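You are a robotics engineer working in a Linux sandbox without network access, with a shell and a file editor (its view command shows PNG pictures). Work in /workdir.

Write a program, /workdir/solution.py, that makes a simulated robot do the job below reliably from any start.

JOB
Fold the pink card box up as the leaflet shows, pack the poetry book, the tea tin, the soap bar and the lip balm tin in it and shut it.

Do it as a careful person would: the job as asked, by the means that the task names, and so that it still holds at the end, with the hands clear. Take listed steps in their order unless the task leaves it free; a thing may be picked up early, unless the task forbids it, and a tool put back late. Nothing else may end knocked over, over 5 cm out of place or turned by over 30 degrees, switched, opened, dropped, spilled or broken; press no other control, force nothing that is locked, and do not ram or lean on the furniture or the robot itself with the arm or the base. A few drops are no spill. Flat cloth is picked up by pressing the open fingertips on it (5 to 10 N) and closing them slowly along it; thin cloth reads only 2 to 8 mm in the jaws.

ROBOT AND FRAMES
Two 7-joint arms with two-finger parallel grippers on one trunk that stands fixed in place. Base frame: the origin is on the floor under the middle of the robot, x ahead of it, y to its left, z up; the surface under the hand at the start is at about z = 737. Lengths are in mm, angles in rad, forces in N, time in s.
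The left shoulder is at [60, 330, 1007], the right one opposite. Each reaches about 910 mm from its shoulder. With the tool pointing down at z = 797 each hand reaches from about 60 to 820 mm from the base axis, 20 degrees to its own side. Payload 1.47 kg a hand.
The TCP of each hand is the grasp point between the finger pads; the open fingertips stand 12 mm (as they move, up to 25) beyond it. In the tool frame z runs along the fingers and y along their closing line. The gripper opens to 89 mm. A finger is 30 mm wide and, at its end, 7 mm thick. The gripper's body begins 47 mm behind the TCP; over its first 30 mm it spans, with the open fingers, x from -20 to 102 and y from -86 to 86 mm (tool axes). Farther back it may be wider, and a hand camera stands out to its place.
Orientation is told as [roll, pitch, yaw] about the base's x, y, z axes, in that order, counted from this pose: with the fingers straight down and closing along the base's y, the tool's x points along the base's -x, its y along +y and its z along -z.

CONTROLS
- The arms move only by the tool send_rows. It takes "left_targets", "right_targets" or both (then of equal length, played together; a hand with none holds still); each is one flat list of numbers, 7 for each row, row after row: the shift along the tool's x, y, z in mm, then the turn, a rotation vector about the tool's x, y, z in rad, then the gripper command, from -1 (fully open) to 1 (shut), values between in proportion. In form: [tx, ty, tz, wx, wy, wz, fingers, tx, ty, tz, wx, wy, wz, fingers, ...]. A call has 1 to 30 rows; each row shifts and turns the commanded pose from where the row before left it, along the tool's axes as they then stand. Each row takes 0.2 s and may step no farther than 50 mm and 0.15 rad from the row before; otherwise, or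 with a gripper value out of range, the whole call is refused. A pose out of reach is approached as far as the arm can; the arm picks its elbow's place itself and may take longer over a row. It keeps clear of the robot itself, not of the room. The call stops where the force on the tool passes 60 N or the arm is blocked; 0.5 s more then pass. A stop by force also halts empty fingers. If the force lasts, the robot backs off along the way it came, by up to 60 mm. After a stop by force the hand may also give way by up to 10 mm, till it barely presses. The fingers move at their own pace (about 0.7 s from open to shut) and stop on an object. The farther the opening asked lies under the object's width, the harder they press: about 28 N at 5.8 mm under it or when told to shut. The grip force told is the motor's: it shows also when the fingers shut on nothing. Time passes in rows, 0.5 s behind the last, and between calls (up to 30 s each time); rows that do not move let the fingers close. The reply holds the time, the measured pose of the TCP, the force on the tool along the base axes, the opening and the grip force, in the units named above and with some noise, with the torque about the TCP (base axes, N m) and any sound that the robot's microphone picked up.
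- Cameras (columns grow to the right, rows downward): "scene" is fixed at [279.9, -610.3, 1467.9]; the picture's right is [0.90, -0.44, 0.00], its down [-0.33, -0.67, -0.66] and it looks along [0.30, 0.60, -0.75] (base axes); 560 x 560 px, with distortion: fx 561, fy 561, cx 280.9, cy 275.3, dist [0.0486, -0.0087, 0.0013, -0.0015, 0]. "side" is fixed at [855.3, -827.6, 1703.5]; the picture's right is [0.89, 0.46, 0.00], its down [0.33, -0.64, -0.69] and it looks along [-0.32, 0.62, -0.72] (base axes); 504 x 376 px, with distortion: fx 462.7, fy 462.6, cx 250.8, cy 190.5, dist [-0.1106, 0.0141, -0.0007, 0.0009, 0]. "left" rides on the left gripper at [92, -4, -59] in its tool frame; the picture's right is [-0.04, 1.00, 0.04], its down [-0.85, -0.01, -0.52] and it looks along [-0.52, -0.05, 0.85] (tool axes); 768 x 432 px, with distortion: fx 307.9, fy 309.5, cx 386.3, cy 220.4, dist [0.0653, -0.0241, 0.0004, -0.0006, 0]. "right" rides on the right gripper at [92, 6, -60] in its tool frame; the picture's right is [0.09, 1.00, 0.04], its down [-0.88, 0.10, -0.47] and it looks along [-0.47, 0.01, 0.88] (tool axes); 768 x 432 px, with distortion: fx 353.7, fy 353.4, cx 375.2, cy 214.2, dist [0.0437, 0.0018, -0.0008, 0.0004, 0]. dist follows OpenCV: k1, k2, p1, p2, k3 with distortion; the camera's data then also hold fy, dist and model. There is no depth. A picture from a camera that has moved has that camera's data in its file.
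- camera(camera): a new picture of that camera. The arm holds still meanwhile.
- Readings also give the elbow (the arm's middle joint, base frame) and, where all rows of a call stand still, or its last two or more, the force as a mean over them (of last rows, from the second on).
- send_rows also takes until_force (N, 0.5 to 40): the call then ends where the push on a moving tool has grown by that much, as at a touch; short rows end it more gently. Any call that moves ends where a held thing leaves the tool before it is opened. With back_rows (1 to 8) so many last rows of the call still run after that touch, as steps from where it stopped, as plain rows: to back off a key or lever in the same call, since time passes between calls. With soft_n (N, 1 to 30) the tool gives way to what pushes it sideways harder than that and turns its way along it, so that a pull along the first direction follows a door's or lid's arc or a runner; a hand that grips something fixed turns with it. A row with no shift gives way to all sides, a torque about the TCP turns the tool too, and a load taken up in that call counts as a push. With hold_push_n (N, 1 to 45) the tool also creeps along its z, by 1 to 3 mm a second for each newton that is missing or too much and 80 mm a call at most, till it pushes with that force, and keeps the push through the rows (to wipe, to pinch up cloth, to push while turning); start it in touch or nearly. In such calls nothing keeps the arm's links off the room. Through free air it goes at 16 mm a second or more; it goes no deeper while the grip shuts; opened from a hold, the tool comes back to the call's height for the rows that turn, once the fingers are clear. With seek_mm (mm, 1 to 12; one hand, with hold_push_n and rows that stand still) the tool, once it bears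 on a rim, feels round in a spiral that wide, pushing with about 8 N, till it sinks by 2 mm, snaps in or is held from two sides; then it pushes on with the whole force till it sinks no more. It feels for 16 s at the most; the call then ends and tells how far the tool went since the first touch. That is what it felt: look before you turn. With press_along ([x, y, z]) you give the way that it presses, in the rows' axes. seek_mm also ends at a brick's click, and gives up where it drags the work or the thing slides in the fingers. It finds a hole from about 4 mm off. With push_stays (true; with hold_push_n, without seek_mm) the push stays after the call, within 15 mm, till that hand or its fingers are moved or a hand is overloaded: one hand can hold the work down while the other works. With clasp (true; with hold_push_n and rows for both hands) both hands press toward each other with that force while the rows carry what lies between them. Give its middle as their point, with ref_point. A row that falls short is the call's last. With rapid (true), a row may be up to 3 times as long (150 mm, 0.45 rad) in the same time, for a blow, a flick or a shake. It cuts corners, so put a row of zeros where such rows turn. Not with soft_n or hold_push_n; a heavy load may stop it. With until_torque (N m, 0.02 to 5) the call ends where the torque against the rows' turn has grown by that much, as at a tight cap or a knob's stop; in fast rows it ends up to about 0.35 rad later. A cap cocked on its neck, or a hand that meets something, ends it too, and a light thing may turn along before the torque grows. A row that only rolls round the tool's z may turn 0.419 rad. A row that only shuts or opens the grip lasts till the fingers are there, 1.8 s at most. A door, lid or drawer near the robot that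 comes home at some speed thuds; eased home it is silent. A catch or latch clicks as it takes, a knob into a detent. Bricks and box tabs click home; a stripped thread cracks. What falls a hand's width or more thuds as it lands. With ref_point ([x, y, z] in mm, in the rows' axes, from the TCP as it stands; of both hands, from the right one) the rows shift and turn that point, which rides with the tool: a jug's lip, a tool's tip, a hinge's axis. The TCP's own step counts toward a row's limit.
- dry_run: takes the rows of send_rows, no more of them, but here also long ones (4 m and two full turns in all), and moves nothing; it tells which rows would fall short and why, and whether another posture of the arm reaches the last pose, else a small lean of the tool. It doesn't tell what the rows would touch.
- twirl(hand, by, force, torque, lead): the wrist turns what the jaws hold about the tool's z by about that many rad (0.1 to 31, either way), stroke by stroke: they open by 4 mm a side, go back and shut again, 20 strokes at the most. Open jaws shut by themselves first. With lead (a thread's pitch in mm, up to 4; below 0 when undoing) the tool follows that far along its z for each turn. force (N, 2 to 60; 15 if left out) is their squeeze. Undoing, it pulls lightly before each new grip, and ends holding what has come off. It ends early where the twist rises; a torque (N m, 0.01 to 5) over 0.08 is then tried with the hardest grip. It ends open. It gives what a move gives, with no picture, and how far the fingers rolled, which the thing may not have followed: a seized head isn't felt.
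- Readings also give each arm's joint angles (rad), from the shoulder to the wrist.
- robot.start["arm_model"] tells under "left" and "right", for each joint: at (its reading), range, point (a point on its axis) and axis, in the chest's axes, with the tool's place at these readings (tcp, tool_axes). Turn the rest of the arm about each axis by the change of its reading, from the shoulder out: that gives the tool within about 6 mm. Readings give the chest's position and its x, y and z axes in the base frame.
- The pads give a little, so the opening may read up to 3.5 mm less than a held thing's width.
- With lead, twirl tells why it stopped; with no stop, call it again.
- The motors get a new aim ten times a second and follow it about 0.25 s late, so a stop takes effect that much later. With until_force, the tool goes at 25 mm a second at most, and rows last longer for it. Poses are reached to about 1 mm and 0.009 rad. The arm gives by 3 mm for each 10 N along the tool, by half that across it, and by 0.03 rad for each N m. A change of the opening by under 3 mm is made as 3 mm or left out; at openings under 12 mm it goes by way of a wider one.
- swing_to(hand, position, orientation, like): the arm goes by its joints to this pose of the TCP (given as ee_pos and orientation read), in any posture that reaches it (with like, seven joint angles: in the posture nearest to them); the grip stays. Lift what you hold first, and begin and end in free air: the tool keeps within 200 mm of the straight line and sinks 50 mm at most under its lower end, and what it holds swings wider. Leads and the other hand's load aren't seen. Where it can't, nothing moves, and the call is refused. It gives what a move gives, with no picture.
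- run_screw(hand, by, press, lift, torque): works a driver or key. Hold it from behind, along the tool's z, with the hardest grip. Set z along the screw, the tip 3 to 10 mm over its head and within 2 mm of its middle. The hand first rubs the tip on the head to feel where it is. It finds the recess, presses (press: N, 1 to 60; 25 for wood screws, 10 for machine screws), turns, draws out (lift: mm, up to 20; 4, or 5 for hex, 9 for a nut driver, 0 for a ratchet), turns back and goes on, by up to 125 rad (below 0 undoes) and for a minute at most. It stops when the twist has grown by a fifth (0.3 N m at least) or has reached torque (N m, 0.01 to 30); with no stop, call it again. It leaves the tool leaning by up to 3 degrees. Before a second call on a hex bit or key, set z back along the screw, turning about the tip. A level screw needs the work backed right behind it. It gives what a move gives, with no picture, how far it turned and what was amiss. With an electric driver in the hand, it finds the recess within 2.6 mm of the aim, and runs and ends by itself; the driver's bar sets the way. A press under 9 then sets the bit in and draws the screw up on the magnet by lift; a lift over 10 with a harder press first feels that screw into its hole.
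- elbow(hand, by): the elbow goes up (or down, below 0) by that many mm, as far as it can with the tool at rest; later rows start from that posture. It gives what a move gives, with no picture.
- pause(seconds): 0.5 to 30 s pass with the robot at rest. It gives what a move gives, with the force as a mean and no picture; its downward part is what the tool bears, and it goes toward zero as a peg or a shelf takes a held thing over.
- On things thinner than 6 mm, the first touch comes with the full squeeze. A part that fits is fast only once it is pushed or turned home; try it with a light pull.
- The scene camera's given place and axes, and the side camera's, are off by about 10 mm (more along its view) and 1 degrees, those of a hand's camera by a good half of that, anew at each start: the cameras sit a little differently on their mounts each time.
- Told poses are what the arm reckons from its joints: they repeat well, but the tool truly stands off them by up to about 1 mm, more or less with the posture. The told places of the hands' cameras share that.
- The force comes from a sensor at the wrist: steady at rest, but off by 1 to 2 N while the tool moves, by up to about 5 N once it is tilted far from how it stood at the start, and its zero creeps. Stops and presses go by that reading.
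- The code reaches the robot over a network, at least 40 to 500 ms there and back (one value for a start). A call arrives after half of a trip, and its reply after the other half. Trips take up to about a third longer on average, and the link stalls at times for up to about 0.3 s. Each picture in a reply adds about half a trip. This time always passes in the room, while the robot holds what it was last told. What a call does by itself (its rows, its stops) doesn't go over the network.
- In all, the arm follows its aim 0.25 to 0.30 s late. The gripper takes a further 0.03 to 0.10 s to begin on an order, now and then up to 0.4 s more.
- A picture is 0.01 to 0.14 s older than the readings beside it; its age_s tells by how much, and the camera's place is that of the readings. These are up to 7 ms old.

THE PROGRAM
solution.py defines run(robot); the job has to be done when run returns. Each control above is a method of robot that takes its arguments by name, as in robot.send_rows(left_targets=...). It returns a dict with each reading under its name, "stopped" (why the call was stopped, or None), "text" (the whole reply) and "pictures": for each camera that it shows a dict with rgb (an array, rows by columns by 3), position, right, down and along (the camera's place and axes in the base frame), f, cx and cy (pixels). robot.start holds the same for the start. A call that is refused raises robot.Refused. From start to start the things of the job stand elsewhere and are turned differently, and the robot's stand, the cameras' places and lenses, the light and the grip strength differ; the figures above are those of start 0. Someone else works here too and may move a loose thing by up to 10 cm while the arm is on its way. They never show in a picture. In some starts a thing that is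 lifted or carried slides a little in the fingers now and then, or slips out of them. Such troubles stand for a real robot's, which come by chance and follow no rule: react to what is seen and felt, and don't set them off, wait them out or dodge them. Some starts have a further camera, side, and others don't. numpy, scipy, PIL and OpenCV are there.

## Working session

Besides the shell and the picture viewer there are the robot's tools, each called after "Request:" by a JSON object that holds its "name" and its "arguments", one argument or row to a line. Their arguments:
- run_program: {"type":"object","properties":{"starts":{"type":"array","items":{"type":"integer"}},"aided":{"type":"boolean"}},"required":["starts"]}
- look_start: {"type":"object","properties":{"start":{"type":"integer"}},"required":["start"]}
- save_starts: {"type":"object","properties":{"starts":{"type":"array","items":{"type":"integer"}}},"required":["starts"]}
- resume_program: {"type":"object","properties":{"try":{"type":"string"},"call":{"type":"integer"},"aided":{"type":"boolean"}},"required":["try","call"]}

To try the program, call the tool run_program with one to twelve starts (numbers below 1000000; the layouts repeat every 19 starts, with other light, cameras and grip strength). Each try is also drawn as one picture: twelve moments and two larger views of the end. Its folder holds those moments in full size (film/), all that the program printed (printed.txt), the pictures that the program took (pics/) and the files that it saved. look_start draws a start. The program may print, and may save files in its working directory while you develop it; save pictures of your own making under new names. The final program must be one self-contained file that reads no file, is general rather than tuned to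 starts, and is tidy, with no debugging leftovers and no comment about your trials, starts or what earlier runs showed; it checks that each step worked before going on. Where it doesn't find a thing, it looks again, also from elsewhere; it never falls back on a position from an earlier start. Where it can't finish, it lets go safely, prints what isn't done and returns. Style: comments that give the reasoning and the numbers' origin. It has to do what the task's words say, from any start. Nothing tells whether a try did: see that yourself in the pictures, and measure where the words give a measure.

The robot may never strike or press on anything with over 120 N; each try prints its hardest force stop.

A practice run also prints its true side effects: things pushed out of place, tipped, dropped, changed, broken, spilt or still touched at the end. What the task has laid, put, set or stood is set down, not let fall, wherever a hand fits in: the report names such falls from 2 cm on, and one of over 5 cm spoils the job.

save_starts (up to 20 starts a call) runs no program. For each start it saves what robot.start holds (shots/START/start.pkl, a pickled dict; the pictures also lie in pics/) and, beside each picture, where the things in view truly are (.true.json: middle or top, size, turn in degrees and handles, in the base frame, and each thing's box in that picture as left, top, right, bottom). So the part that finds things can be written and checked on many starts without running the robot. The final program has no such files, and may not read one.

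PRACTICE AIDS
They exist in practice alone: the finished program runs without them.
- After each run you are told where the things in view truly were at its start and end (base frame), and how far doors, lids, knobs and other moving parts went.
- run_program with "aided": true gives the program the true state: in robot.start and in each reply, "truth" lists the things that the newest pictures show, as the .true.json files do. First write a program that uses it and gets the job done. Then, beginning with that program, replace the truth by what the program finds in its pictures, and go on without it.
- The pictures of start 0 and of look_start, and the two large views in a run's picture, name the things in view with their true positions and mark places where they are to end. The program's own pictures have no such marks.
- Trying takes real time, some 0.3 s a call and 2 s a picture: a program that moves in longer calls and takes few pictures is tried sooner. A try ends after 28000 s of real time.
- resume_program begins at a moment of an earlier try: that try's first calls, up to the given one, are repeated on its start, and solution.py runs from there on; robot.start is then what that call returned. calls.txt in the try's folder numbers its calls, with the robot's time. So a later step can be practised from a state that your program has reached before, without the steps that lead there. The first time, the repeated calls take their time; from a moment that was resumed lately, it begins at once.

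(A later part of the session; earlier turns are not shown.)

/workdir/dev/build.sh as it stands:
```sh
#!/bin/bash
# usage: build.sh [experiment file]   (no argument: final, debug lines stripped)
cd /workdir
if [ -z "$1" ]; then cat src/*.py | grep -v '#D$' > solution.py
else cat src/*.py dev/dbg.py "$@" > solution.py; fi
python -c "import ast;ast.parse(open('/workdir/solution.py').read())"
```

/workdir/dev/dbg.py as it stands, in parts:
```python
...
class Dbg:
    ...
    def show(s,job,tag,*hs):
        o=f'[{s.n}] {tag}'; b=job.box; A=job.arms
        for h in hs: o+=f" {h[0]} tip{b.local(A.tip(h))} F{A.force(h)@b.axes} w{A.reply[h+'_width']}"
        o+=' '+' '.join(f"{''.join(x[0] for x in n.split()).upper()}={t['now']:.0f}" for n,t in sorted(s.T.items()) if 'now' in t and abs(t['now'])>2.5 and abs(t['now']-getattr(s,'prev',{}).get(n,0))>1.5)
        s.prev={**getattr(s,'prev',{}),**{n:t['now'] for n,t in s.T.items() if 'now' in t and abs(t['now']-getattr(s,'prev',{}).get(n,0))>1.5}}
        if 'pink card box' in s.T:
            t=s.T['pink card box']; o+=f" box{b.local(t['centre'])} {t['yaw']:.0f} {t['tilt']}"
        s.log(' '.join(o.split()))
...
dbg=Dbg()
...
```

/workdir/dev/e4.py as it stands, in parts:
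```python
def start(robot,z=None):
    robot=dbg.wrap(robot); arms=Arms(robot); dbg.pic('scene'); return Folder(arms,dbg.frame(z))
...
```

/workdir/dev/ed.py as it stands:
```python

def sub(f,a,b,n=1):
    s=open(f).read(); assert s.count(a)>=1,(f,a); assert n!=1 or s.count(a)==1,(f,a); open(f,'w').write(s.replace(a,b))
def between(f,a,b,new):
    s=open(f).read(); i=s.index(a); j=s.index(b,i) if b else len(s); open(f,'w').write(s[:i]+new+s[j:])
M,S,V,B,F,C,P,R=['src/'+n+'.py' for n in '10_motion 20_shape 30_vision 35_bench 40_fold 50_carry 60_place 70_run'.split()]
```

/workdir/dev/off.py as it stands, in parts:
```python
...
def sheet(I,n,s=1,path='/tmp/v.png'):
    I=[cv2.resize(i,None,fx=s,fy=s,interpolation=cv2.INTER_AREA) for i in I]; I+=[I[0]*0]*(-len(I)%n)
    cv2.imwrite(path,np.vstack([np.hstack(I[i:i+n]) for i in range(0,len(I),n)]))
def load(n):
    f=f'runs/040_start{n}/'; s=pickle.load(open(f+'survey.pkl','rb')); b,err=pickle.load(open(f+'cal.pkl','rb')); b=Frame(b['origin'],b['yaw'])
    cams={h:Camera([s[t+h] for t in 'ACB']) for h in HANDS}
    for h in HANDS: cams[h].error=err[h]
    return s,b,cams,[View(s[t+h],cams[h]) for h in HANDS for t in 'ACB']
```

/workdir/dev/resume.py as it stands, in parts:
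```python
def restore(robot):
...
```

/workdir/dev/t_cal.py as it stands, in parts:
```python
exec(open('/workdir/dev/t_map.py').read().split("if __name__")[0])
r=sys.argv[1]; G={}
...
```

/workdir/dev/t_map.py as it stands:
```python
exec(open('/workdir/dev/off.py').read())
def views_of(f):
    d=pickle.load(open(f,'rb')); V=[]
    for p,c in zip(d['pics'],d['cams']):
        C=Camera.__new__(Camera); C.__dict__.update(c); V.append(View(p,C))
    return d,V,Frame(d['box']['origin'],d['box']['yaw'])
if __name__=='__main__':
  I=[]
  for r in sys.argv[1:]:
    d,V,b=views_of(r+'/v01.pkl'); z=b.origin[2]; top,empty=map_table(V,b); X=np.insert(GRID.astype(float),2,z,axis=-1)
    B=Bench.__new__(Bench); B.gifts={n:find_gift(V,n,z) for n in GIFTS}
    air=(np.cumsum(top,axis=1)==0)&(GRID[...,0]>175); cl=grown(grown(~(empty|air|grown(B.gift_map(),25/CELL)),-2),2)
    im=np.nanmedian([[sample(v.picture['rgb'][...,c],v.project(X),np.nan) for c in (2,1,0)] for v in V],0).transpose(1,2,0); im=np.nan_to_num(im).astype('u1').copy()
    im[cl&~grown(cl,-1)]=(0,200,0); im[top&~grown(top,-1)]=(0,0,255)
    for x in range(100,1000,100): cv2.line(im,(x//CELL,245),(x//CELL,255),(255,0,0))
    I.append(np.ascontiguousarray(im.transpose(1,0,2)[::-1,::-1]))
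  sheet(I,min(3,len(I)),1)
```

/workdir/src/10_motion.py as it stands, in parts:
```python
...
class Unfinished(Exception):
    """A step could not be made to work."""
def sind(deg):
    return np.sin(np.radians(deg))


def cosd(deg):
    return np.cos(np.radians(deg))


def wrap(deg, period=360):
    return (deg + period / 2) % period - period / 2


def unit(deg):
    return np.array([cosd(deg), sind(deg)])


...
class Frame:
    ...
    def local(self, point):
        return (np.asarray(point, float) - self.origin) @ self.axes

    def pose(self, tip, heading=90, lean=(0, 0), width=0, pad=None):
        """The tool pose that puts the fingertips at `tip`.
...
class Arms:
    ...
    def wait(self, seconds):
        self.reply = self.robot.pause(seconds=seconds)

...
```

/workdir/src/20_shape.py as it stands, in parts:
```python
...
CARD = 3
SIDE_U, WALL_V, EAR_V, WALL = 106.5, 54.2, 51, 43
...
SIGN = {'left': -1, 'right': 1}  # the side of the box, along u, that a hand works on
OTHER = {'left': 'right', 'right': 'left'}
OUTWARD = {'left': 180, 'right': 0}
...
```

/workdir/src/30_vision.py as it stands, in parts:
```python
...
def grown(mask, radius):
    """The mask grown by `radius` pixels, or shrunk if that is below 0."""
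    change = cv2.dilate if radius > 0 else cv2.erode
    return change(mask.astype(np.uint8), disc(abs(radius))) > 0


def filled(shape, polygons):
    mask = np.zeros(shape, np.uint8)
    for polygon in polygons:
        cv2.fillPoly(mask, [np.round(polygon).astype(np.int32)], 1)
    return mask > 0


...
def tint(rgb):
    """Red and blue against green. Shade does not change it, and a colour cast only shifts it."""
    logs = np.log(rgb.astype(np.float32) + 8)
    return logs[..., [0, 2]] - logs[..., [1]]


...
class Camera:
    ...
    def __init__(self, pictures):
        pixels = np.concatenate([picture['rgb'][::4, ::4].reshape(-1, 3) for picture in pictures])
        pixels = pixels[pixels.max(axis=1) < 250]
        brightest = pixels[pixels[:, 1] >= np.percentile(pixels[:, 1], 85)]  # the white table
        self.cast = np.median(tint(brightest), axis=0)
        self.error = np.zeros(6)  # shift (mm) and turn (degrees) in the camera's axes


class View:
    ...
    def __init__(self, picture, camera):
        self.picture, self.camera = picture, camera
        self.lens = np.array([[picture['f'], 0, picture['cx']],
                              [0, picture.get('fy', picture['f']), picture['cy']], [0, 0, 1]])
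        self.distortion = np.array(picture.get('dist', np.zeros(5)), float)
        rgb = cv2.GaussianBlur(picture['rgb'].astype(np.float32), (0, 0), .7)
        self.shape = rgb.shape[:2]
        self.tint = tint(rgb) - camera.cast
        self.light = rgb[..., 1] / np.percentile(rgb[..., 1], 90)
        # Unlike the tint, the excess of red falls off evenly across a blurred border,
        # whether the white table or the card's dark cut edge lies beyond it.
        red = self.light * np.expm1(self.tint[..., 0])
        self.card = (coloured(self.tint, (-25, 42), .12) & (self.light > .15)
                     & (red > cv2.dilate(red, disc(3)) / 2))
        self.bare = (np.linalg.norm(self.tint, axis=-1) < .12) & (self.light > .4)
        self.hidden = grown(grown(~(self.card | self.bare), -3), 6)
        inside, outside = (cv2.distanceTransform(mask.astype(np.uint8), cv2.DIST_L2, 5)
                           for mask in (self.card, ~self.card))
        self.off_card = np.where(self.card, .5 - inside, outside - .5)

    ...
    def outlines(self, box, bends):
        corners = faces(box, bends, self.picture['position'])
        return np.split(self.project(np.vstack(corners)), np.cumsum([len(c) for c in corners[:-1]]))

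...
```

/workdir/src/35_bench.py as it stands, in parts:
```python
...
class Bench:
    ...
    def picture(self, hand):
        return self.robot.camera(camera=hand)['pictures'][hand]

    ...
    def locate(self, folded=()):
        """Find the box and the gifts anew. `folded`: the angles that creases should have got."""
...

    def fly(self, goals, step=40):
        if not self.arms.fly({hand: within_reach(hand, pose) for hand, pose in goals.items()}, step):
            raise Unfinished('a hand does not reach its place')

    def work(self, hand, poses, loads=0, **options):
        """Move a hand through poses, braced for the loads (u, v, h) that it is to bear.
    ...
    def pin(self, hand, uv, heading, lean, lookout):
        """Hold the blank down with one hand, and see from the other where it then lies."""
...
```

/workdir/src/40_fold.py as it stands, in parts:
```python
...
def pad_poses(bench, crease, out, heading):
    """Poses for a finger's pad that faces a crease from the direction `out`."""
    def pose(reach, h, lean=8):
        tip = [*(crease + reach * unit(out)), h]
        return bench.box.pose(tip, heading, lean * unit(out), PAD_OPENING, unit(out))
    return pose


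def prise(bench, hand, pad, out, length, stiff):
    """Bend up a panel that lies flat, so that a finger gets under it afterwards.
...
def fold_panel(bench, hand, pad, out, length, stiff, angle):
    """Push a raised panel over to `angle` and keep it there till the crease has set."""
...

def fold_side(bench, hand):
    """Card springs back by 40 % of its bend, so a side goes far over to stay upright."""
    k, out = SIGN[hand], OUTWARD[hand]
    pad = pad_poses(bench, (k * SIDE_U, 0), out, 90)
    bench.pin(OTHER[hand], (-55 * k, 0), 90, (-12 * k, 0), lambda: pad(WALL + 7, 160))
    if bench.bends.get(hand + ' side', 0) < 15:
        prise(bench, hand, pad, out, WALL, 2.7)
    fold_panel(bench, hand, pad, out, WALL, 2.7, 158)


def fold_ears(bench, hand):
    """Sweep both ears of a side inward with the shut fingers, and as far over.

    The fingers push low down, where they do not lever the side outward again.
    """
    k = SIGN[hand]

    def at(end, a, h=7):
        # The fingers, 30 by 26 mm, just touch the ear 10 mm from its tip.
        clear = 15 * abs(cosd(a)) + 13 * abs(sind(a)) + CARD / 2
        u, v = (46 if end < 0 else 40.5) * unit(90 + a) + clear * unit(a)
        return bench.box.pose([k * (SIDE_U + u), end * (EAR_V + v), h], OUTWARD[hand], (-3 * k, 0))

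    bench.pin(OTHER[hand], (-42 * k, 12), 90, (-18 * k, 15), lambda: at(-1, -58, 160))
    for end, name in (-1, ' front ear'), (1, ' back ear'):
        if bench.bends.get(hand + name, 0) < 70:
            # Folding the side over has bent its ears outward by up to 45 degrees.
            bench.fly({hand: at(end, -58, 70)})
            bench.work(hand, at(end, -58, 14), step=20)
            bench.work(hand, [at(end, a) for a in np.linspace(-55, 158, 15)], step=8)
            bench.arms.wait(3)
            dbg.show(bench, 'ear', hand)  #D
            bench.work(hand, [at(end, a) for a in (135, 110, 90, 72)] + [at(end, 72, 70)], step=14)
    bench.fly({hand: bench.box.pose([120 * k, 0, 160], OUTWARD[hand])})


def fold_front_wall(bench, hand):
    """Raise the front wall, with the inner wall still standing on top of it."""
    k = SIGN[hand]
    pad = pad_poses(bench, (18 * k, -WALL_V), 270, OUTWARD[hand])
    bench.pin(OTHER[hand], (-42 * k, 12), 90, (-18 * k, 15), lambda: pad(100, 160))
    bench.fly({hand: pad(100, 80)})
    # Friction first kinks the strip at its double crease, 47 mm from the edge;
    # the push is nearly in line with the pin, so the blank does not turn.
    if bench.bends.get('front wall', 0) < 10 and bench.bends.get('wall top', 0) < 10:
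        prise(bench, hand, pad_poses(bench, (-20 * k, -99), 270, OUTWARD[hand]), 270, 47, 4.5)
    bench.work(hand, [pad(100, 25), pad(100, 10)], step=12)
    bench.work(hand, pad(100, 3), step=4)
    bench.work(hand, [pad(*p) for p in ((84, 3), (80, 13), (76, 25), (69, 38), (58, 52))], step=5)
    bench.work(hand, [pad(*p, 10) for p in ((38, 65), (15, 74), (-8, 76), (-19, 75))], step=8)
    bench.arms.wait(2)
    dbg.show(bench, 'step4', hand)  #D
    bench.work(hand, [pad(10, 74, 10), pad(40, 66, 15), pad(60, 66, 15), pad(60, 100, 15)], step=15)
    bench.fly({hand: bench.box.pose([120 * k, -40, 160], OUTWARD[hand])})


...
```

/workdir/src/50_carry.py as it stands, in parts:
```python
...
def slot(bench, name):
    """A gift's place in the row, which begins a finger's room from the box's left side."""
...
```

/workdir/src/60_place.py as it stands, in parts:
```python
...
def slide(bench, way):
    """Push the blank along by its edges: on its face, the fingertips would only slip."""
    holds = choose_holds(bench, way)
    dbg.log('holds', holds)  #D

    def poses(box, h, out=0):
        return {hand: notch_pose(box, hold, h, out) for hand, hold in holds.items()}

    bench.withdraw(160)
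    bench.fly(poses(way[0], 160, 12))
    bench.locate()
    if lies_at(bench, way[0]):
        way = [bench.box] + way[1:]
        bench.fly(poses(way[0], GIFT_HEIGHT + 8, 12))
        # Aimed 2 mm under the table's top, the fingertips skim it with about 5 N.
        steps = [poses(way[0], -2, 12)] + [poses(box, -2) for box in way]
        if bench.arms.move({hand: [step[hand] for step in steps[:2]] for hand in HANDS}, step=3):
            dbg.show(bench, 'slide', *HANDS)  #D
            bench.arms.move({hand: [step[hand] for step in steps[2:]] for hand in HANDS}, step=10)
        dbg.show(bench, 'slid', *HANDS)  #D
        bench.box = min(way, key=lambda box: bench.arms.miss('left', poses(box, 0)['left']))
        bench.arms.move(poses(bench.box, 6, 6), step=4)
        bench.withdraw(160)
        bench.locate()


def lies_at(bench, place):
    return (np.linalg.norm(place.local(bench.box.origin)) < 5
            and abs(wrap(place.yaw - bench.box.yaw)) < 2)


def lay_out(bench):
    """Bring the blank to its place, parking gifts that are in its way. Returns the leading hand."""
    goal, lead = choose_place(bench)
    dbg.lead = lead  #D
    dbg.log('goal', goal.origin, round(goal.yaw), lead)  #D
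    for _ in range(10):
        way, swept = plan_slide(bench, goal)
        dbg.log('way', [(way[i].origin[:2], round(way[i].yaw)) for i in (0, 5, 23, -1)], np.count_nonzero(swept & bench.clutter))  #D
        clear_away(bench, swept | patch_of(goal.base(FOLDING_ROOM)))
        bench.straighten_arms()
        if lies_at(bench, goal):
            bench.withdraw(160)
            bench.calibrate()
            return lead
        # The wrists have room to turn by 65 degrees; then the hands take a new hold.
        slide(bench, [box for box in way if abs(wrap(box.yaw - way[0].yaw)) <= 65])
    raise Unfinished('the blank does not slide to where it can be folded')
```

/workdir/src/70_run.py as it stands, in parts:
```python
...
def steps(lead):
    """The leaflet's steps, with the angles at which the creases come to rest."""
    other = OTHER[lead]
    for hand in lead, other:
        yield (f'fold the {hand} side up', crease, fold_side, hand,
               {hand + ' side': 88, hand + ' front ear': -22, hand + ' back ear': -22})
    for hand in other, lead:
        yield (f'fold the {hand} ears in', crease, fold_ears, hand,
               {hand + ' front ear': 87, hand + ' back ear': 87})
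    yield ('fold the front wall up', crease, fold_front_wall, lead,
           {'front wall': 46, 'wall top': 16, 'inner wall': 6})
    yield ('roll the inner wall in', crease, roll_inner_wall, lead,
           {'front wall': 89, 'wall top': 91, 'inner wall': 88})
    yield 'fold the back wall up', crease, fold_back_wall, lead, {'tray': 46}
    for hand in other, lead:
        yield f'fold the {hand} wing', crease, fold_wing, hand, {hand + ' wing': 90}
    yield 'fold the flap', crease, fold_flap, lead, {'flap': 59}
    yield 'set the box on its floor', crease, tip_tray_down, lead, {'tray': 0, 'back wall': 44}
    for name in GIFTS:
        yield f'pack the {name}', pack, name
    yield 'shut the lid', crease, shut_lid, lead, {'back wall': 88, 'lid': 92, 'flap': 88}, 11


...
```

Request:
{"name": "resume_program", "arguments": {
  "try": "044_start1045",
  "call": 74,
  "aided": true
}}

```text
start 1045: the program ran to its end; ended at 198 s after 26 calls; force stops 0; side effects: reader box is still touched; reader box left front ear is still touched; picture: runs/045_start1045/film.png
truly, at the start (base frame, mm): pink card box middle [551.0, -74.0, 739.0], turned -82.0 degrees; poetry book middle [671.0, 244.0, 745.0], turned -51.0 degrees; pink card box inside top [553.0, -73.0, 740.0], turned -82.0 degrees; tea tin middle [458.0, -300.0, 747.0], turned -13.0 degrees; soap bar middle [406.0, 211.0, 746.0], turned 9.0 degrees; lip balm tin middle [625.0, -289.0, 746.0], turned 123.0 degrees; pink card box right front ear middle [493.0, -212.0, 739.0], turned to -0.0 degrees (shut 90.0, open 0.0); pink card box right side middle [570.0, -200.0, 739.0], turned to 0.0 degrees (shut 90.0, open 0.0); pink card box inner wall middle [427.0, -92.0, 739.0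], turned to -0.0 degrees (shut 90.0, open 0.0); pink card box wall top middle [451.0, -89.0, 739.0], turned to -0.0 degrees (shut 90.0, open 0.0); pink card box front wall middle [476.0, -85.0, 739.0], turned to -0.0 degrees (shut 90.0, open 0.0); small bulb middle [564.0, -475.0, 763.0], turned -106.0 degrees; pink card box left front ear middle [455.0, 41.0, 739.0], turned to -0.0 degrees (shut 90.0, open 0.0); pink card box right back ear middle [644.0, -189.0, 739.0], turned to 0.0 degrees (shut 90.0, open 0.0); pink card box left side middle [532.0, 53.0, 739.0], turned to 0.0 degrees (shut 90.0, open 0.0); battery middle [608.0, -488.0, 756.0], turned -106.0 degrees
truly, at the end (base frame, mm): pink card box middle [403.0, -33.0, 739.0], turned -91.0 degrees; poetry book middle [671.0, 244.0, 745.0], turned -51.0 degrees; pink card box inside top [405.0, -33.0, 740.0], turned -91.0 degrees; tea tin middle [458.0, -300.0, 747.0], turned -13.0 degrees; soap bar middle [406.0, 211.0, 746.0], turned 9.0 degrees; lip balm tin middle [625.0, -289.0, 746.0], turned 123.0 degrees; pink card box left front ear middle [378.0, 63.0, 761.0], turned to 152.9 degrees (shut 90.0, open 0.0); pink card box left side middle [405.0, 75.0, 761.0], turned to 86.8 degrees (shut 90.0, open 0.0); pink card box right side middle [401.0, -140.0, 761.0], turned to 88.4 degrees (shut 90.0, open 0.0); pink card box back wall middle [479.0, -34.0, 739.0], turned to 0.0 degrees (shut 90.0, open 0.0); pink card box right back ear middle [474.0, -151.0, 760.0], turned to -22.6 degrees (shut 90.0, open 0.0); pink card box front wall middle [327.0, -31.0, 739.0], turned to -0.0 degrees (shut 90.0, open 0.0); pink card box left back ear middle [478.0, 83.0, 760.0], turned to -23.7 degrees (shut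 90.0, open 0.0); pink card box wall top middle [302.0, -31.0, 739.0], turned to -0.0 degrees (shut 90.0, open 0.0); pink card box right front ear middle [325.0, -149.0, 760.0], turned to -22.6 degrees (shut 90.0, open 0.0); pink card box inner wall middle [278.0, -30.0, 739.0], turned to -0.0 degrees (shut 90.0, open 0.0)
truly, parts that move: pink card box right front ear turns from 90 (shut) to 0 (open) degrees: -0 at the start, -46.9 to -0 on the way, -22.6 at the end; pink card box right side turns from 90 (shut) to 0 (open) degrees: 0 at the start, 0 to 151.2 on the way, 88.4 at the end; pink card box inner wall turns from 90 (shut) to 0 (open) degrees: -0 at the start, -0 to -0 on the way, -0 at the end; pink card box wall top turns from 90 (shut) to 0 (open) degrees: -0 at the start, -0 to -0 on the way, -0 at the end; pink card box front wall turns from 90 (shut) to 0 (open) degrees: -0 at the start, -0 to -0 on the way, -0 at the end; pink card box left front ear turns from 90 (shut) to 0 (open) degrees: -0 at the start, -48.4 to 152.9 on the way, 152.9 at the end; pink card box right back ear turns from 90 (shut) to 0 (open) degrees: 0 at the start, -46.9 to 0 on the way, -22.6 at the end; pink card box left side turns from 90 (shut) to 0 (open) degrees: 0 at the start, 0 to 151.6 on the way, 86.8 at the end
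[6] press r tip[42.2 10.9 6.6] F[-0.6 -0.5 26.1] w0.0 LS=89 RBE=-23 RFE=-23 RS=88 box[-1.9 0.6 2. ] -91 0
[7] seen v01 1.00 err[0.3 0.6] -0.1
[11] 44 LS92.4 E39.9 l tip[-89. -99.6 7.4] F[-0.1 -0.5 0.1] w0.0 LFE=40 LS=92 box[-0.3 -0.6 2. ] -91 0
[12] 52 LS92.7 E47.6 l tip[-82.8 -96.3 6.6] F[-0.3 -1. -0.6] w0.0 LFE=48 box[-0.3 -0.6 2. ] -91 0
[13] 59 LS92.5 E55.9 l tip[-76.3 -92.6 6.7] F[-0.5 -0.7 0.2] w0.0 LFE=56 box[-0.3 -0.6 2. ] -91 0
[14] 67 LS92.2 E64.9 l tip[-70.7 -87.1 7. ] F[-0.3 -0.7 -0.3] w0.0 LFE=65 box[-0.3 -0.6 2. ] -91 0
[15] 74 LS92.2 E72.3 l tip[-66.6 -81.8 6.7] F[-0.3 -0.9 -0.3] w0.0 LFE=72 box[-0.3 -0.6 2. ] -91 0
[16] 82 LS92.1 E81.6 l tip[-62. -74. 6.4] F[ 0.1 -0.8 0.2] w0.0 LFE=82 box[-0.3 -0.6 2. ] -91 0
[17] 90 LS91.9 E89.6 l tip[-59.8 -66.3 6.6] F[ 0.2 -0.9 0. ] w0.0 LFE=90 box[-0.3 -0.6 2. ] -91 0
[18] 97 LS91.9 E96.0 l tip[-58.5 -61.7 7. ] F[ 0. -0.7 -0.1] w0.0 LFE=96 box[-0.3 -0.6 2. ] -91 0
[19] 105 LS91.8 E101.6 l tip[-56.7 -57.1 6.8] F[ 0.1 -1.1 -0.1] w0.0 LFE=102 box[-0.3 -0.6 2. ] -91 0
[20] 112 LS91.5 E107.7 l tip[-54.9 -51.7 7.2] F[ 0.5 -0.8 0.1] w0.0 LBE=-24 LFE=108 box[-0.3 -0.6 2. ] -91 0
[21] 120 LS90.9 E114.9 l tip[-56. -45.7 6.4] F[ 0.4 -0.6 -0.1] w0.0 LFE=115 box[-0.3 -0.6 2. ] -91 0
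[22] 128 LS90.1 E120.8 l tip[-56.1 -40. 6.7] F[ 0.8 -0.6 -0.1] w0.0 LFE=121 LS=90 box[-0.3 -0.6 2. ] -91 0
[23] 135 LS89.4 E127.2 l tip[-57.9 -34.1 7.1] F[ 0.6 -0.7 -0.1] w0.0 LFE=127 box[-0.3 -0.6 2. ] -91 0
[24] 143 LS89.0 E135.7 l tip[-60.8 -27.7 6.2] F[ 0.8 -1. -0.2] w0.0 LFE=136 box[-0.3 -0.6 2. ] -91 0
[25] 150 LS87.9 E144.2 l tip[-64.8 -22.3 6.7] F[ 0.7 -0.8 0.1] w0.0 LFE=144 LS=88 box[-0.3 -0.6 2. ] -91 0
[26] 158 LS86.8 E152.9 l tip[-69.8 -16.4 7.1] F[ 1. -0.7 -0.2] w0.0 LFE=153 box[-0.3 -0.6 2. ] -91 0
```

```bash
cd /workdir && cat > dev/t_tint.py <<'EOF'
exec(open('/workdir/dev/t_map.py').read().split("if __name__")[0])
import glob
I=[]
for r in sys.argv[1:]:
  H={}
  for f in sorted(glob.glob(r+'/v*.pkl')):
    d,V,b=views_of(f)
    if 'name' in d or 'pink card box' not in d['truth']: continue
    for v in V:
        m=filled(v.shape,v.outlines(b,d['bends'])); key=tuple(v.camera.cast.round(3))
        g=cv2.GaussianBlur(v.picture['rgb'][...,1].astype('f4'),(0,0),.7)
        for c,mm in enumerate((grown(m,25)&~grown(m,5),grown(m,-5))):
            h=np.histogram2d(v.tint[...,0][mm],g[mm],bins=(100,128),range=((-.2,.8),(0,256)))[0]
            H.setdefault(key,np.zeros((100,128,3)))[...,c+1]+=h
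  for key,h in H.items():
    im=cv2.resize(np.clip(np.log1p(h[::-1]/5)*45,0,255).astype('u1'),None,fx=2,fy=2,interpolation=0)
    for t in 0,.12,.24: cv2.line(im,(0,int((.8-t)*200)),(255,int((.8-t)*200)),(255,100,0))
    cv2.putText(im,r[-4:]+' %.2f %.2f'%key,(100,12),0,.4,(255,255,255)); I.append(im)
sheet(I,5,1)
EOF
python dev/t_tint.py runs/044* runs/042*
```

```text
(no output)
```

View /tmp/v.png

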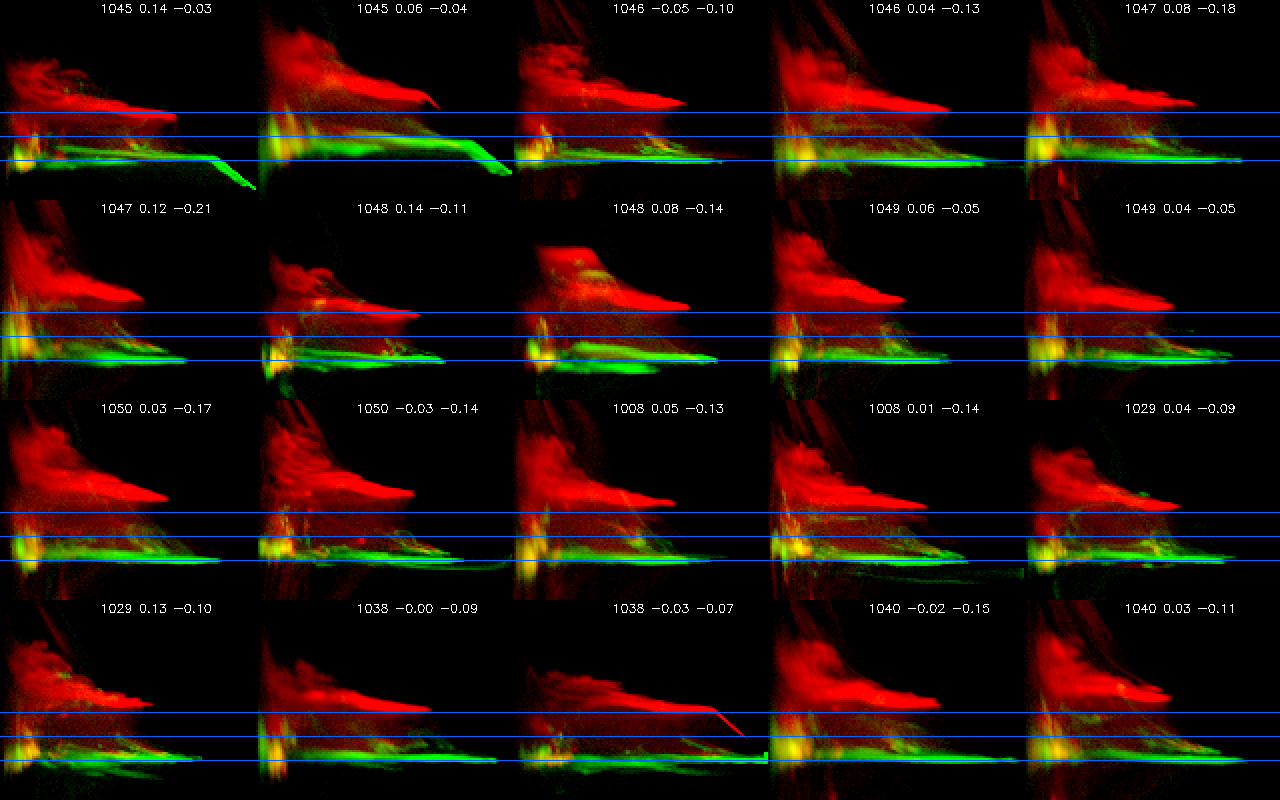

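```bash
cd /workdir && cat > /tmp/t.py <<'EOF'
exec(open('/workdir/dev/t_map.py').read().split("if __name__")[0])
import glob
np.set_printoptions(precision=2,suppress=True)
I=[]
for r in sys.argv[1:]:
  H={}
  for f in sorted(glob.glob(r+'/v*.pkl'))[:14]:
    d,V,b=views_of(f)
    if 'name' in d: continue
    for v in V:
        m=filled(v.shape,v.outlines(b,d['bends'])); key=tuple(v.camera.cast.round(3)); rgb=v.picture['rgb']
        H.setdefault(key,[]).append(rgb[grown(m,25)&~grown(m,5)&(rgb.max(-1)<250)&(v.light>.55)])
  d,V,b=views_of(r+'/v01.pkl')
  for VV in V[:3],V[3:]:
    true=np.median(tint(np.concatenate(H[tuple(VV[0].camera.cast.round(3))])),0)
    px=np.concatenate([cv2.blur(v.picture['rgb'],(5,5))[::4,::4].reshape(-1,3) for v in VV]); sat=(px.max(1)>=250).mean(); px=px[px.max(1)<250]
    o=[np.median(tint(px[px.mean(1)>=np.percentile(px.mean(1),q)]),0)-true for q in (85,95,98)]
    card=np.median(tint(np.concatenate([v.picture['rgb'][filled(v.shape,v.outlines(b,{}))&(v.light>.3)] for v in VV])),0)-true
    print(r[-4:],true,'sat %.2f'%sat,'now',VV[0].camera.cast-true,*o,'card',card)
    if sat>.1: I+=[v.picture['rgb'][...,::-1].copy() for v in VV]
sheet(I,3,.5)
EOF
python /tmp/t.py runs/044* runs/042* runs/041*
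```

```text
1045 [ 0.15 -0.03] sat 0.09 now [-0. -0.] [-0. -0.] [-0.1 -0. ] [-0.13 -0.  ] card [0.23 0.04]
1045 [ 0.14 -0.05] sat 0.11 now [-0.07  0.  ] [-0.08  0.  ] [-0.14  0.02] [-0.14  0.03] card [0.26 0.05]
1046 [-0.05 -0.11] sat 0.00 now [0. 0.] [0.02 0.01] [0.02 0.  ] [0.02 0.01] card [0.29 0.08]
1046 [ 0.02 -0.13] sat 0.01 now [0.02 0.  ] [0.02 0.  ] [0.02 0.01] [0.02 0.01] card [0.28 0.12]
1047 [ 0.08 -0.19] sat 0.00 now [0.   0.01] [0.   0.01] [-0.  0.] [-0.  0.] card [0.3  0.08]
1047 [ 0.12 -0.22] sat 0.00 now [0.   0.01] [0.   0.01] [0.02 0.03] [0.05 0.04] card [0.33 0.13]
1048 [ 0.14 -0.11] sat 0.00 now [-0.  0.] [0.   0.01] [-0.01  0.01] [-0.01  0.01] card [0.23 0.11]
1048 [ 0.09 -0.14] sat 0.00 now [-0.01  0.  ] [-0.  0.] [-0.02  0.  ] [-0.02  0.01] card [0.27 0.13]
1049 [ 0.06 -0.05] sat 0.00 now [0. 0.] [0.01 0.01] [0.03 0.01] [0.03 0.01] card [0.31 0.08]
1049 [ 0.03 -0.05] sat 0.00 now [ 0. -0.] [ 0. -0.] [0.02 0.  ] [0.03 0.  ] card [0.28 0.09]
1050 [ 0.03 -0.18] sat 0.00 now [0.   0.01] [0.   0.01] [-0.    0.03] [-0.01  0.  ] card [0.32 0.12]
1050 [-0.03 -0.13] sat 0.00 now [ 0. -0.] [ 0. -0.] [0.   0.01] [0.02 0.04] card [0.34 0.15]
1008 [ 0.05 -0.14] sat 0.00 now [0.   0.01] [0.01 0.02] [0.02 0.03] [-0.06  0.16] card [0.3  0.14]
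1008 [ 0.01 -0.15] sat 0.01 now [0.01 0.01] [0.   0.01] [0.02 0.03] [0.02 0.02] card [0.3  0.15]
1029 [ 0.04 -0.1 ] sat 0.00 now [-0.  0.] [-0.  0.] [-0.01  0.03] [-0.    0.04] card [0.27 0.08]
1029 [ 0.13 -0.1 ] sat 0.00 now [-0.  0.] [-0.  0.] [-0.    0.03] [-0.    0.04] card [0.28 0.11]
1038 [ 0.   -0.09] sat 0.00 now [-0.01  0.  ] [-0.01  0.  ] [-0.01  0.01] [-0.01  0.01] card [0.25 0.05]
1038 [-0.03 -0.07] sat 0.15 now [-0.  0.] [0. 0.] [-0.  0.] [0.01 0.  ] card [0.25 0.05]
1040 [-0.02 -0.15] sat 0.00 now [-0.  0.] [-0. -0.] [-0.  0.] [-0.01  0.  ] card [0.28 0.08]
1040 [ 0.03 -0.1 ] sat 0.00 now [ 0. -0.] [-0. -0.] [-0. -0.] [-0.01 -0.  ] card [0.32 0.1 ]
1008 [ 0.05 -0.14] sat 0.00 now [-0.    0.01] [0.   0.02] [0.01 0.03] [0.01 0.03] card [0.3  0.14]
1008 [ 0.01 -0.15] sat 0.01 now [0.01 0.01] [0.   0.01] [0.01 0.02] [0.01 0.02] card [0.29 0.14]
1010 [ 0.06 -0.03] sat 0.04 now [0. 0.] [-0.  0.] [-0.  0.] [-0.  0.] card [0.29 0.03]
1010 [-0.1  -0.12] sat 0.00 now [-0. -0.] [-0.  0.] [-0.  0.] [-0.  0.] card [0.29 0.09]
1021 [-0.02 -0.05] sat 0.00 now [-0.  0.] [-0.  0.] [-0.01 -0.  ] [-0.01  0.  ] card [0.3  0.08]
1021 [0.1  0.05] sat 0.08 now [-0. -0.] [-0. -0.] [-0. -0.] [-0.01 -0.  ] card [0.26 0.05]
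```

View /tmp/v.png

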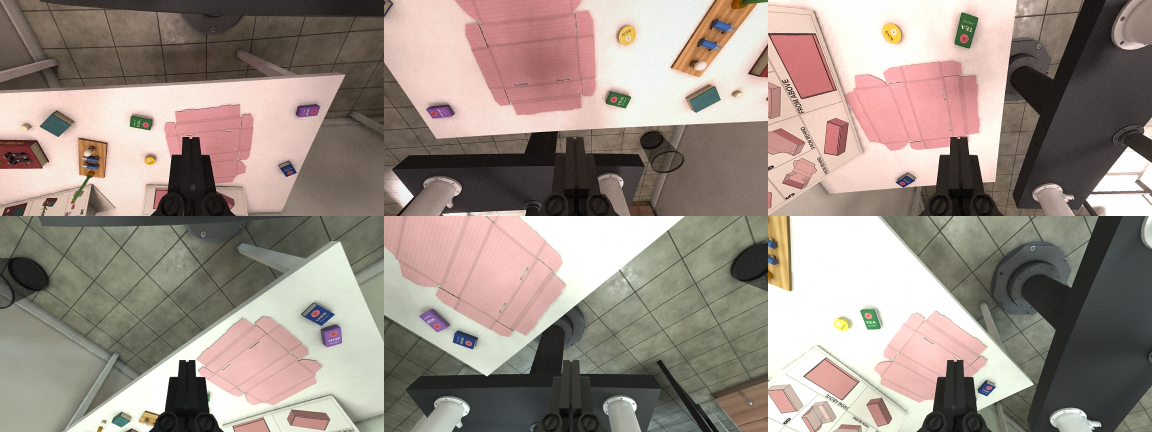

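```bash
cd /workdir && sed -i 's/sat=(px.max(1)>=250).mean(); px=px\[px.max(1)<250\]/sat=(px.max(1)>=230).mean(); px=px[px.max(1)<230]/; s/rgb.max(-1)<250/rgb.max(-1)<230/; s/for q in (85,95,98)/for q in (85,92)/' /tmp/t.py && python /tmp/t.py runs/044* runs/042* runs/041* | awk '$0 !~ /sat 0.0[01]/'; cat > /tmp/t2.py <<'EOF'
import glob,pickle,numpy as np,cv2
o=[]
for f in sorted(glob.glob('/workdir/shots/*/start.pkl')):
    d=pickle.load(open(f,'rb'))
    for h in 'left','right':
        p=cv2.blur(d['pictures'][h]['rgb'],(7,7)); w=p[(p.min(-1)>205)&(np.ptp(p,axis=-1)<2)]
        if len(w)>8000: o.append((f.split('/')[-2],h[0],len(w)//1000,*np.percentile(w[:,1],[10,50,90]).astype(int).tolist()))
print(o)
EOF
python /tmp/t2.py
```

```text
1045 [ 0.16 -0.03] sat 0.25 now [-0.01  0.  ] [0.13 0.03] [-0.  0.] card [0.22 0.05]
1045 [ 0.15 -0.05] sat 0.33 now [-0.08  0.  ] [-0.  0.] [-0.01  0.  ] card [0.25 0.05]
1046 [ 0.02 -0.13] sat 0.02 now [0.02 0.  ] [0.02 0.  ] [0.02 0.01] card [0.28 0.12]
1047 [ 0.08 -0.19] sat 0.03 now [0.   0.01] [0.   0.01] [0.   0.01] card [0.3  0.08]
1038 [-0.03 -0.07] sat 0.24 now [-0.  0.] [0.   0.01] [-0. -0.] card [0.25 0.04]
1040 [-0.02 -0.15] sat 0.02 now [-0.  0.] [-0. -0.] [-0. -0.] card [0.28 0.08]
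1008 [ 0.05 -0.14] sat 0.03 now [-0.    0.01] [0.   0.02] [0.   0.02] card [0.3  0.14]
1010 [ 0.06 -0.03] sat 0.10 now [0. 0.] [-0.  0.] [-0.  0.] card [0.29 0.03]
1010 [-0.1  -0.12] sat 0.03 now [-0. -0.] [-0.  0.] [-0. -0.] card [0.29 0.09]
1021 [0.1  0.05] sat 0.26 now [-0. -0.] [-0. -0.] [-0. -0.] card [0.26 0.05]
[]
```

```bash
cd /workdir && sed -i 's/px\[px.mean(1)>=np.percentile(px.mean(1),q)\]/px[px[:,1]>=np.percentile(px[:,1],q)]/; s/for q in (85,92)/for q in (90,95,98)/' /tmp/t.py && python /tmp/t.py runs/044* runs/042* runs/041* | sed 's/now \[[^]]*\]//' | cut -c1-100
```

```text
1045 [ 0.16 -0.03] sat 0.25  [-0.  0.] [-0.01  0.  ] [-0.01  0.  ] card [0.22 0.05]
1045 [ 0.15 -0.05] sat 0.33  [-0.01 -0.  ] [-0.01  0.  ] [-0.01 -0.  ] card [0.25 0.05]
1046 [-0.05 -0.11] sat 0.01  [0. 0.] [0.02 0.  ] [0.02 0.  ] card [0.29 0.08]
1046 [ 0.02 -0.13] sat 0.02  [0.02 0.  ] [0.02 0.01] [0.02 0.01] card [0.28 0.12]
1047 [ 0.08 -0.19] sat 0.03  [-0.    0.01] [-0.  0.] [-0.  0.] card [0.3  0.08]
1047 [ 0.12 -0.22] sat 0.00  [-0.    0.01] [-0.    0.01] [-0.    0.01] card [0.33 0.13]
1048 [ 0.14 -0.11] sat 0.00  [-0.  0.] [-0.01  0.01] [-0.02  0.01] card [0.23 0.11]
1048 [ 0.09 -0.14] sat 0.00  [-0.01 -0.  ] [-0.02  0.  ] [-0.02  0.  ] card [0.27 0.13]
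1049 [ 0.06 -0.05] sat 0.00  [0.01 0.  ] [0.03 0.01] [0.03 0.01] card [0.31 0.08]
1049 [ 0.03 -0.05] sat 0.00  [ 0. -0.] [0.01 0.  ] [0.03 0.  ] card [0.28 0.09]
1050 [ 0.03 -0.18] sat 0.01  [0. 0.] [0. 0.] [-0.  0.] card [0.32 0.12]
1050 [-0.03 -0.13] sat 0.00  [ 0. -0.] [-0. -0.] [-0. -0.] card [0.34 0.15]
1008 [ 0.05 -0.14] sat 0.00  [0.   0.02] [0.02 0.03] [0.01 0.03] card [0.3  0.14]
1008 [ 0.01 -0.15] sat 0.01  [0.02 0.02] [0.02 0.02] [0.02 0.02] card [0.3  0.15]
1029 [ 0.04 -0.1 ] sat 0.00  [-0.  0.] [-0.01  0.03] [-0.    0.04] card [0.27 0.08]
1029 [ 0.13 -0.1 ] sat 0.01  [-0.01  0.  ] [-0.01  0.01] [-0.    0.03] card [0.28 0.11]
1038 [ 0.   -0.09] sat 0.00  [-0.01  0.01] [-0.01  0.01] [-0.01  0.01] card [0.25 0.05]
1038 [-0.03 -0.07] sat 0.24  [-0. -0.] [-0. -0.] [-0.01 -0.  ] card [0.25 0.04]
1040 [-0.02 -0.15] sat 0.02  [-0. -0.] [-0. -0.] [-0.  0.] card [0.28 0.08]
1040 [ 0.03 -0.1 ] sat 0.00  [-0. -0.] [-0. -0.] [-0.01 -0.  ] card [0.32 0.1 ]
1008 [ 0.05 -0.14] sat 0.03  [-0.    0.01] [0.   0.02] [0.01 0.03] card [0.3  0.14]
1008 [ 0.01 -0.15] sat 0.01  [0. 0.] [0.01 0.  ] [0. 0.] card [0.29 0.14]
1010 [ 0.06 -0.03] sat 0.10  [-0.  0.] [-0.  0.] [-0.  0.] card [0.29 0.03]
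1010 [-0.1  -0.12] sat 0.03  [-0. -0.] [-0. -0.] [-0. -0.] card [0.29 0.09]
1021 [-0.02 -0.05] sat 0.00  [-0.01  0.  ] [-0.01 -0.  ] [-0.01 -0.  ] card [0.3  0.08]
1021 [0.1  0.05] sat 0.26  [-0. -0.] [-0. -0.] [-0.01 -0.  ] card [0.26 0.05]
```

```bash
cd /workdir && python - <<'EOF'
exec(open('/workdir/dev/ed.py').read())
between(V,"        pixels = np.concatenate([picture['rgb'][::4","        self.cast =","""        pixels = np.concatenate([cv2.blur(picture['rgb'], (5, 5))[::4, ::4].reshape(-1, 3)
                                 for picture in pictures])
        pixels = pixels[pixels.max(axis=1) < 230]  # not overexposed
        brightest = pixels[pixels[:, 1] >= np.percentile(pixels[:, 1], 90)]  # the white table
""")
sub(V,"        self.tint = tint(rgb) - camera.cast\n","""        full = rgb > 240  # such a channel is brighter than it reads, which pales the tint
        self.tint = np.clip(tint(rgb) - camera.cast, np.where(full[..., [0, 2]], 0, -np.inf),
                            np.where(full[..., [1]], 0, np.inf))
        least = np.where(full[..., 0], .06, .12)  # half the card's tint
""")
sub(V,"(-25, 42), .12)","(-25, 42), least)")
sub(V,"axis=-1) < .12) &","axis=-1) < least) &")
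between(F,"def fold_side(","def fold_front_wall",'''def fold_side(bench, hand):
    """Card springs back by 40 % of its bend, so a side goes far over to stay upright."""
    k, out = SIGN[hand], OUTWARD[hand]
    pad = pad_poses(bench, (k * SIDE_U, 0), out, 90)
    bench.pin(OTHER[hand], (-55 * k, 0), 90, (-12 * k, 0), lambda: pad(WALL + 7, 160))
    if bench.bends.get(hand + ' side', 0) < 15:
        prise(bench, hand, pad, out, WALL, 2.7)
    fold_panel(bench, hand, pad, out, WALL, 2.7, 158)
    # On the way over, its ears meet the card below and get bent outward.
    bench.bends = bench.bends | {hand + ' front ear': -22, hand + ' back ear': -22}


def fold_ears(bench, hand):
    """Sweep both ears of a side inward with the shut fingers, and as far over.

    The fingers push low down, where they do not lever the side over, and rise
    a little on the way: their friction lifts the ear's tip over the floor's slot.
    """
    k = SIGN[hand]

    def at(end, a, up=0):
        # The fingers, 30 by 26 mm, just touch the ear 10 mm from its tip.
        clear = 15 * abs(cosd(a)) + 13 * abs(sind(a)) + CARD / 2
        u, v = (46 if end < 0 else 40.5) * unit(90 + a) + clear * unit(a)
        tip = [k * (SIDE_U + u), end * (EAR_V + v), np.interp(a, [45, 115], [6, 15]) + up]
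        return bench.box.pose(tip, OUTWARD[hand], (-3 * k, 0))

    def sweep(end, name):
        """False if the ear has caught, as the whole box then turns instead."""
        bench.pin(OTHER[hand], (-42 * k, 12), 90, (-18 * k, 15), lambda: at(-1, -58, 150))
        place = bench.box
        bench.fly({hand: at(end, -58, 64)})
        bench.work(hand, at(end, -58, 8), step=20)
        bench.work(hand, [at(end, a) for a in np.linspace(-55, 158, 15)], step=8)
        bench.arms.wait(3)
        dbg.show(bench, 'ear', hand)  #D
        bench.work(hand, [at(end, a) for a in (135, 110, 90, 72)] + [at(end, 72, 60)], step=14)
        bench.fly({hand: bench.box.pose([120 * k, 0, 160], OUTWARD[hand])})
        bench.locate({name: 87})
        return lies_at(bench, place)

    for end, name in (-1, hand + ' front ear'), (1, hand + ' back ear'):
        if not any(sweep(end, name) for _ in range(3)):
            raise Unfinished(f'the {name} catches on the way in')


''')
s=open(P).read(); i=s.index('def lies_at'); j=s.index('def lay_out'); open(P,'w').write((s[:i]+s[j:]).replace('lies_at(bench, ','bench.lies_at('))
sub(F,'lies_at(bench, place)','bench.lies_at(place)')
sub(B,"    def fly(self, goals, step=40):","""    def lies_at(self, place):
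        return (np.linalg.norm(place.local(self.box.origin)) < 5
                and abs(wrap(place.yaw - self.box.yaw)) < 2)

    def fly(self, goals, step=40):""")
between(R,"        yield (f'fold the {hand} side up'","    for hand in other, lead:\n        yield (f'fold the {hand} ears","        yield f'fold the {hand} side up', crease, fold_side, hand, {hand + ' side': 88}\n")
EOF
cat > /tmp/e.py <<'EOF'
def run(robot):
    bench,m=restore(dbg.wrap(robot)); hand='left'; k=-1
    def at(end, a, up=0):
        clear = 15 * abs(cosd(a)) + 13 * abs(sind(a)) + CARD / 2
        u, v = (46 if end < 0 else 40.5) * unit(90 + a) + clear * unit(a)
        tip = [k * (SIDE_U + u), end * (EAR_V + v), np.interp(a, [45, 115], [6, 15]) + up]
        return bench.box.pose(tip, OUTWARD[hand], (-3 * k, 0))
    bench.pin(OTHER[hand], (-42 * k, 12), 90, (-18 * k, 15), lambda: at(-1, -58, 150))
    end=-1
    bench.fly({hand: at(end, -58, 64)}); bench.work(hand, at(end, -58, 8), step=20)
    A=np.linspace(-55, 158, 15)
    bench.work(hand, [at(end, a) for a in A[:7]], step=8)
    for a in A[7:]:
        bench.work(hand, at(end, a), step=8); dbg.show(bench,f"{a:.0f} LS{dbg.all['left side']['now']} E{dbg.all['left front ear']['now']}",hand)
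EOF
dev/build.sh dev/resume.py /tmp/e.py
```

```text
(no output)
```

Request:
{"name": "resume_program", "arguments": {
  "try": "044_start1045",
  "call": 74,
  "aided": true
}}

```text
start 1045: the program ran to its end; ended at 192 s after 18 calls; force stops 0; side effects: reader box is still touched; reader box left front ear is still touched; picture: runs/046_start1045/film.png
truly, at the start (base frame, mm): pink card box middle [551.0, -74.0, 739.0], turned -82.0 degrees; poetry book middle [671.0, 244.0, 745.0], turned -51.0 degrees; pink card box inside top [553.0, -73.0, 740.0], turned -82.0 degrees; tea tin middle [458.0, -300.0, 747.0], turned -13.0 degrees; soap bar middle [406.0, 211.0, 746.0], turned 9.0 degrees; lip balm tin middle [625.0, -289.0, 746.0], turned 123.0 degrees; pink card box right front ear middle [493.0, -212.0, 739.0], turned to -0.0 degrees (shut 90.0, open 0.0); pink card box right side middle [570.0, -200.0, 739.0], turned to 0.0 degrees (shut 90.0, open 0.0); pink card box inner wall middle [427.0, -92.0, 739.0], turned to -0.0 degrees (shut 90.0, open 0.0); pink card box wall top middle [451.0, -89.0, 739.0], turned to -0.0 degrees (shut 90.0, open 0.0); pink card box front wall middle [476.0, -85.0, 739.0], turned to -0.0 degrees (shut 90.0, open 0.0); small bulb middle [564.0, -475.0, 763.0], turned -106.0 degrees; pink card box left front ear middle [455.0, 41.0, 739.0], turned to -0.0 degrees (shut 90.0, open 0.0); pink card box right back ear middle [644.0, -189.0, 739.0], turned to 0.0 degrees (shut 90.0, open 0.0); pink card box left side middle [532.0, 53.0, 739.0], turned to 0.0 degrees (shut 90.0, open 0.0); battery middle [608.0, -488.0, 756.0], turned -106.0 degrees
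truly, at the end (base frame, mm): pink card box middle [403.0, -33.0, 739.0], turned -91.0 degrees; poetry book middle [671.0, 244.0, 745.0], turned -51.0 degrees; pink card box inside top [404.0, -33.0, 740.0], turned -91.0 degrees; tea tin middle [458.0, -300.0, 747.0], turned -13.0 degrees; soap bar middle [406.0, 211.0, 746.0], turned 9.0 degrees; lip balm tin middle [625.0, -289.0, 746.0], turned 123.0 degrees; pink card box left front ear middle [378.0, 63.0, 761.0], turned to 152.5 degrees (shut 90.0, open 0.0); pink card box left side middle [405.0, 75.0, 761.0], turned to 85.5 degrees (shut 90.0, open 0.0); pink card box right side middle [401.0, -140.0, 761.0], turned to 88.4 degrees (shut 90.0, open 0.0); pink card box back wall middle [478.0, -34.0, 739.0], turned to 0.0 degrees (shut 90.0, open 0.0); pink card box right back ear middle [474.0, -151.0, 760.0], turned to -22.6 degrees (shut 90.0, open 0.0); pink card box front wall middle [327.0, -31.0, 739.0], turned to -0.0 degrees (shut 90.0, open 0.0); pink card box left back ear middle [478.0, 84.0, 759.0], turned to -23.7 degrees (shut 90.0, open 0.0); pink card box right front ear middle [325.0, -149.0, 760.0], turned to -22.6 degrees (shut 90.0, open 0.0); pink card box wall top middle [302.0, -31.0, 739.0], turned to -0.0 degrees (shut 90.0, open 0.0); pink card box inner wall middle [278.0, -30.0, 739.0], turned to -0.0 degrees (shut 90.0, open 0.0)
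truly, parts that move: pink card box right front ear turns from 90 (shut) to 0 (open) degrees: -0 at the start, -22.6 to -0 on the way, -22.6 at the end; pink card box right side turns from 90 (shut) to 0 (open) degrees: 0 at the start, 0 to 88.4 on the way, 88.4 at the end; pink card box inner wall turns from 90 (shut) to 0 (open) degrees: -0 at the start, -0 to -0 on the way, -0 at the end; pink card box wall top turns from 90 (shut) to 0 (open) degrees: -0 at the start, -0 to -0 on the way, -0 at the end; pink card box front wall turns from 90 (shut) to 0 (open) degrees: -0 at the start, -0 to -0 on the way, -0 at the end; pink card box left front ear turns from 90 (shut) to 0 (open) degrees: -0 at the start, -23.7 to 152.5 on the way, 152.5 at the end; pink card box right back ear turns from 90 (shut) to 0 (open) degrees: 0 at the start, -22.6 to 0 on the way, -22.6 at the end; pink card box left side turns from 90 (shut) to 0 (open) degrees: 0 at the start, 0 to 92.8 on the way, 85.5 at the end
```

```bash
cd /workdir && cut -c1-90 runs/046*/log.txt
```

```text
[6] press r tip[42.2 11.2 6.7] F[-0.3 -0.6 26.2] w0.0 LS=89 RBE=-23 RFE=-23 RS=88 box[-1.9
[7] seen v01 1.00 err[0.5 0.2] -0.1
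[11] 52 LS92.8 E47.6 l tip[-82.3 -96.2 6.1] F[ 0.2 -1.1 0.2] w0.0 LFE=48 LS=93 box[-0.5 -0
[12] 67 LS92.3 E64.3 l tip[-70.9 -87.5 8.1] F[ 0. -1. -0.1] w0.0 LFE=64 box[-0.5 -0.2 2. ]
[13] 82 LS91.6 E81.4 l tip[-62.8 -73.9 10.6] F[ 0.2 -0.8 -0.3] w0.0 LFE=81 box[-0.5 -0.2 2
[14] 97 LS90.8 E95.6 l tip[-57.4 -61.8 12.4] F[ 0.1 -0.8 -0.2] w0.0 LFE=96 LS=91 box[-0.5 
[15] 112 LS89.4 E108.1 l tip[-55.2 -51.2 14.3] F[ 0.6 -0.9 -0.1] w0.0 LBE=-24 LFE=108 box[
[16] 128 LS88.3 E120.4 l tip[-55.9 -39.8 15. ] F[ 0.7 -0.6 -0.2] w0.0 LFE=120 LS=88 box[-0
[17] 143 LS87.4 E135.4 l tip[-60.9 -27.4 14.8] F[ 0.4 -0.7 -0.3] w0.0 LFE=135 box[-0.5 -0.
[18] 158 LS85.5 E152.4 l tip[-69.7 -15.6 14.6] F[ 0.7 -0.8 -0.1] w0.0 LFE=152 LS=86 box[-0
```

```bash
cd /workdir && sed -i 's/OUTWARD\[hand\], (-3 \* k, 0))/OUTWARD[hand], (-3 * k, 9 * end))/' /tmp/e.py src/40_fold.py && dev/build.sh dev/resume.py /tmp/e.py
```

```text
(no output)
```

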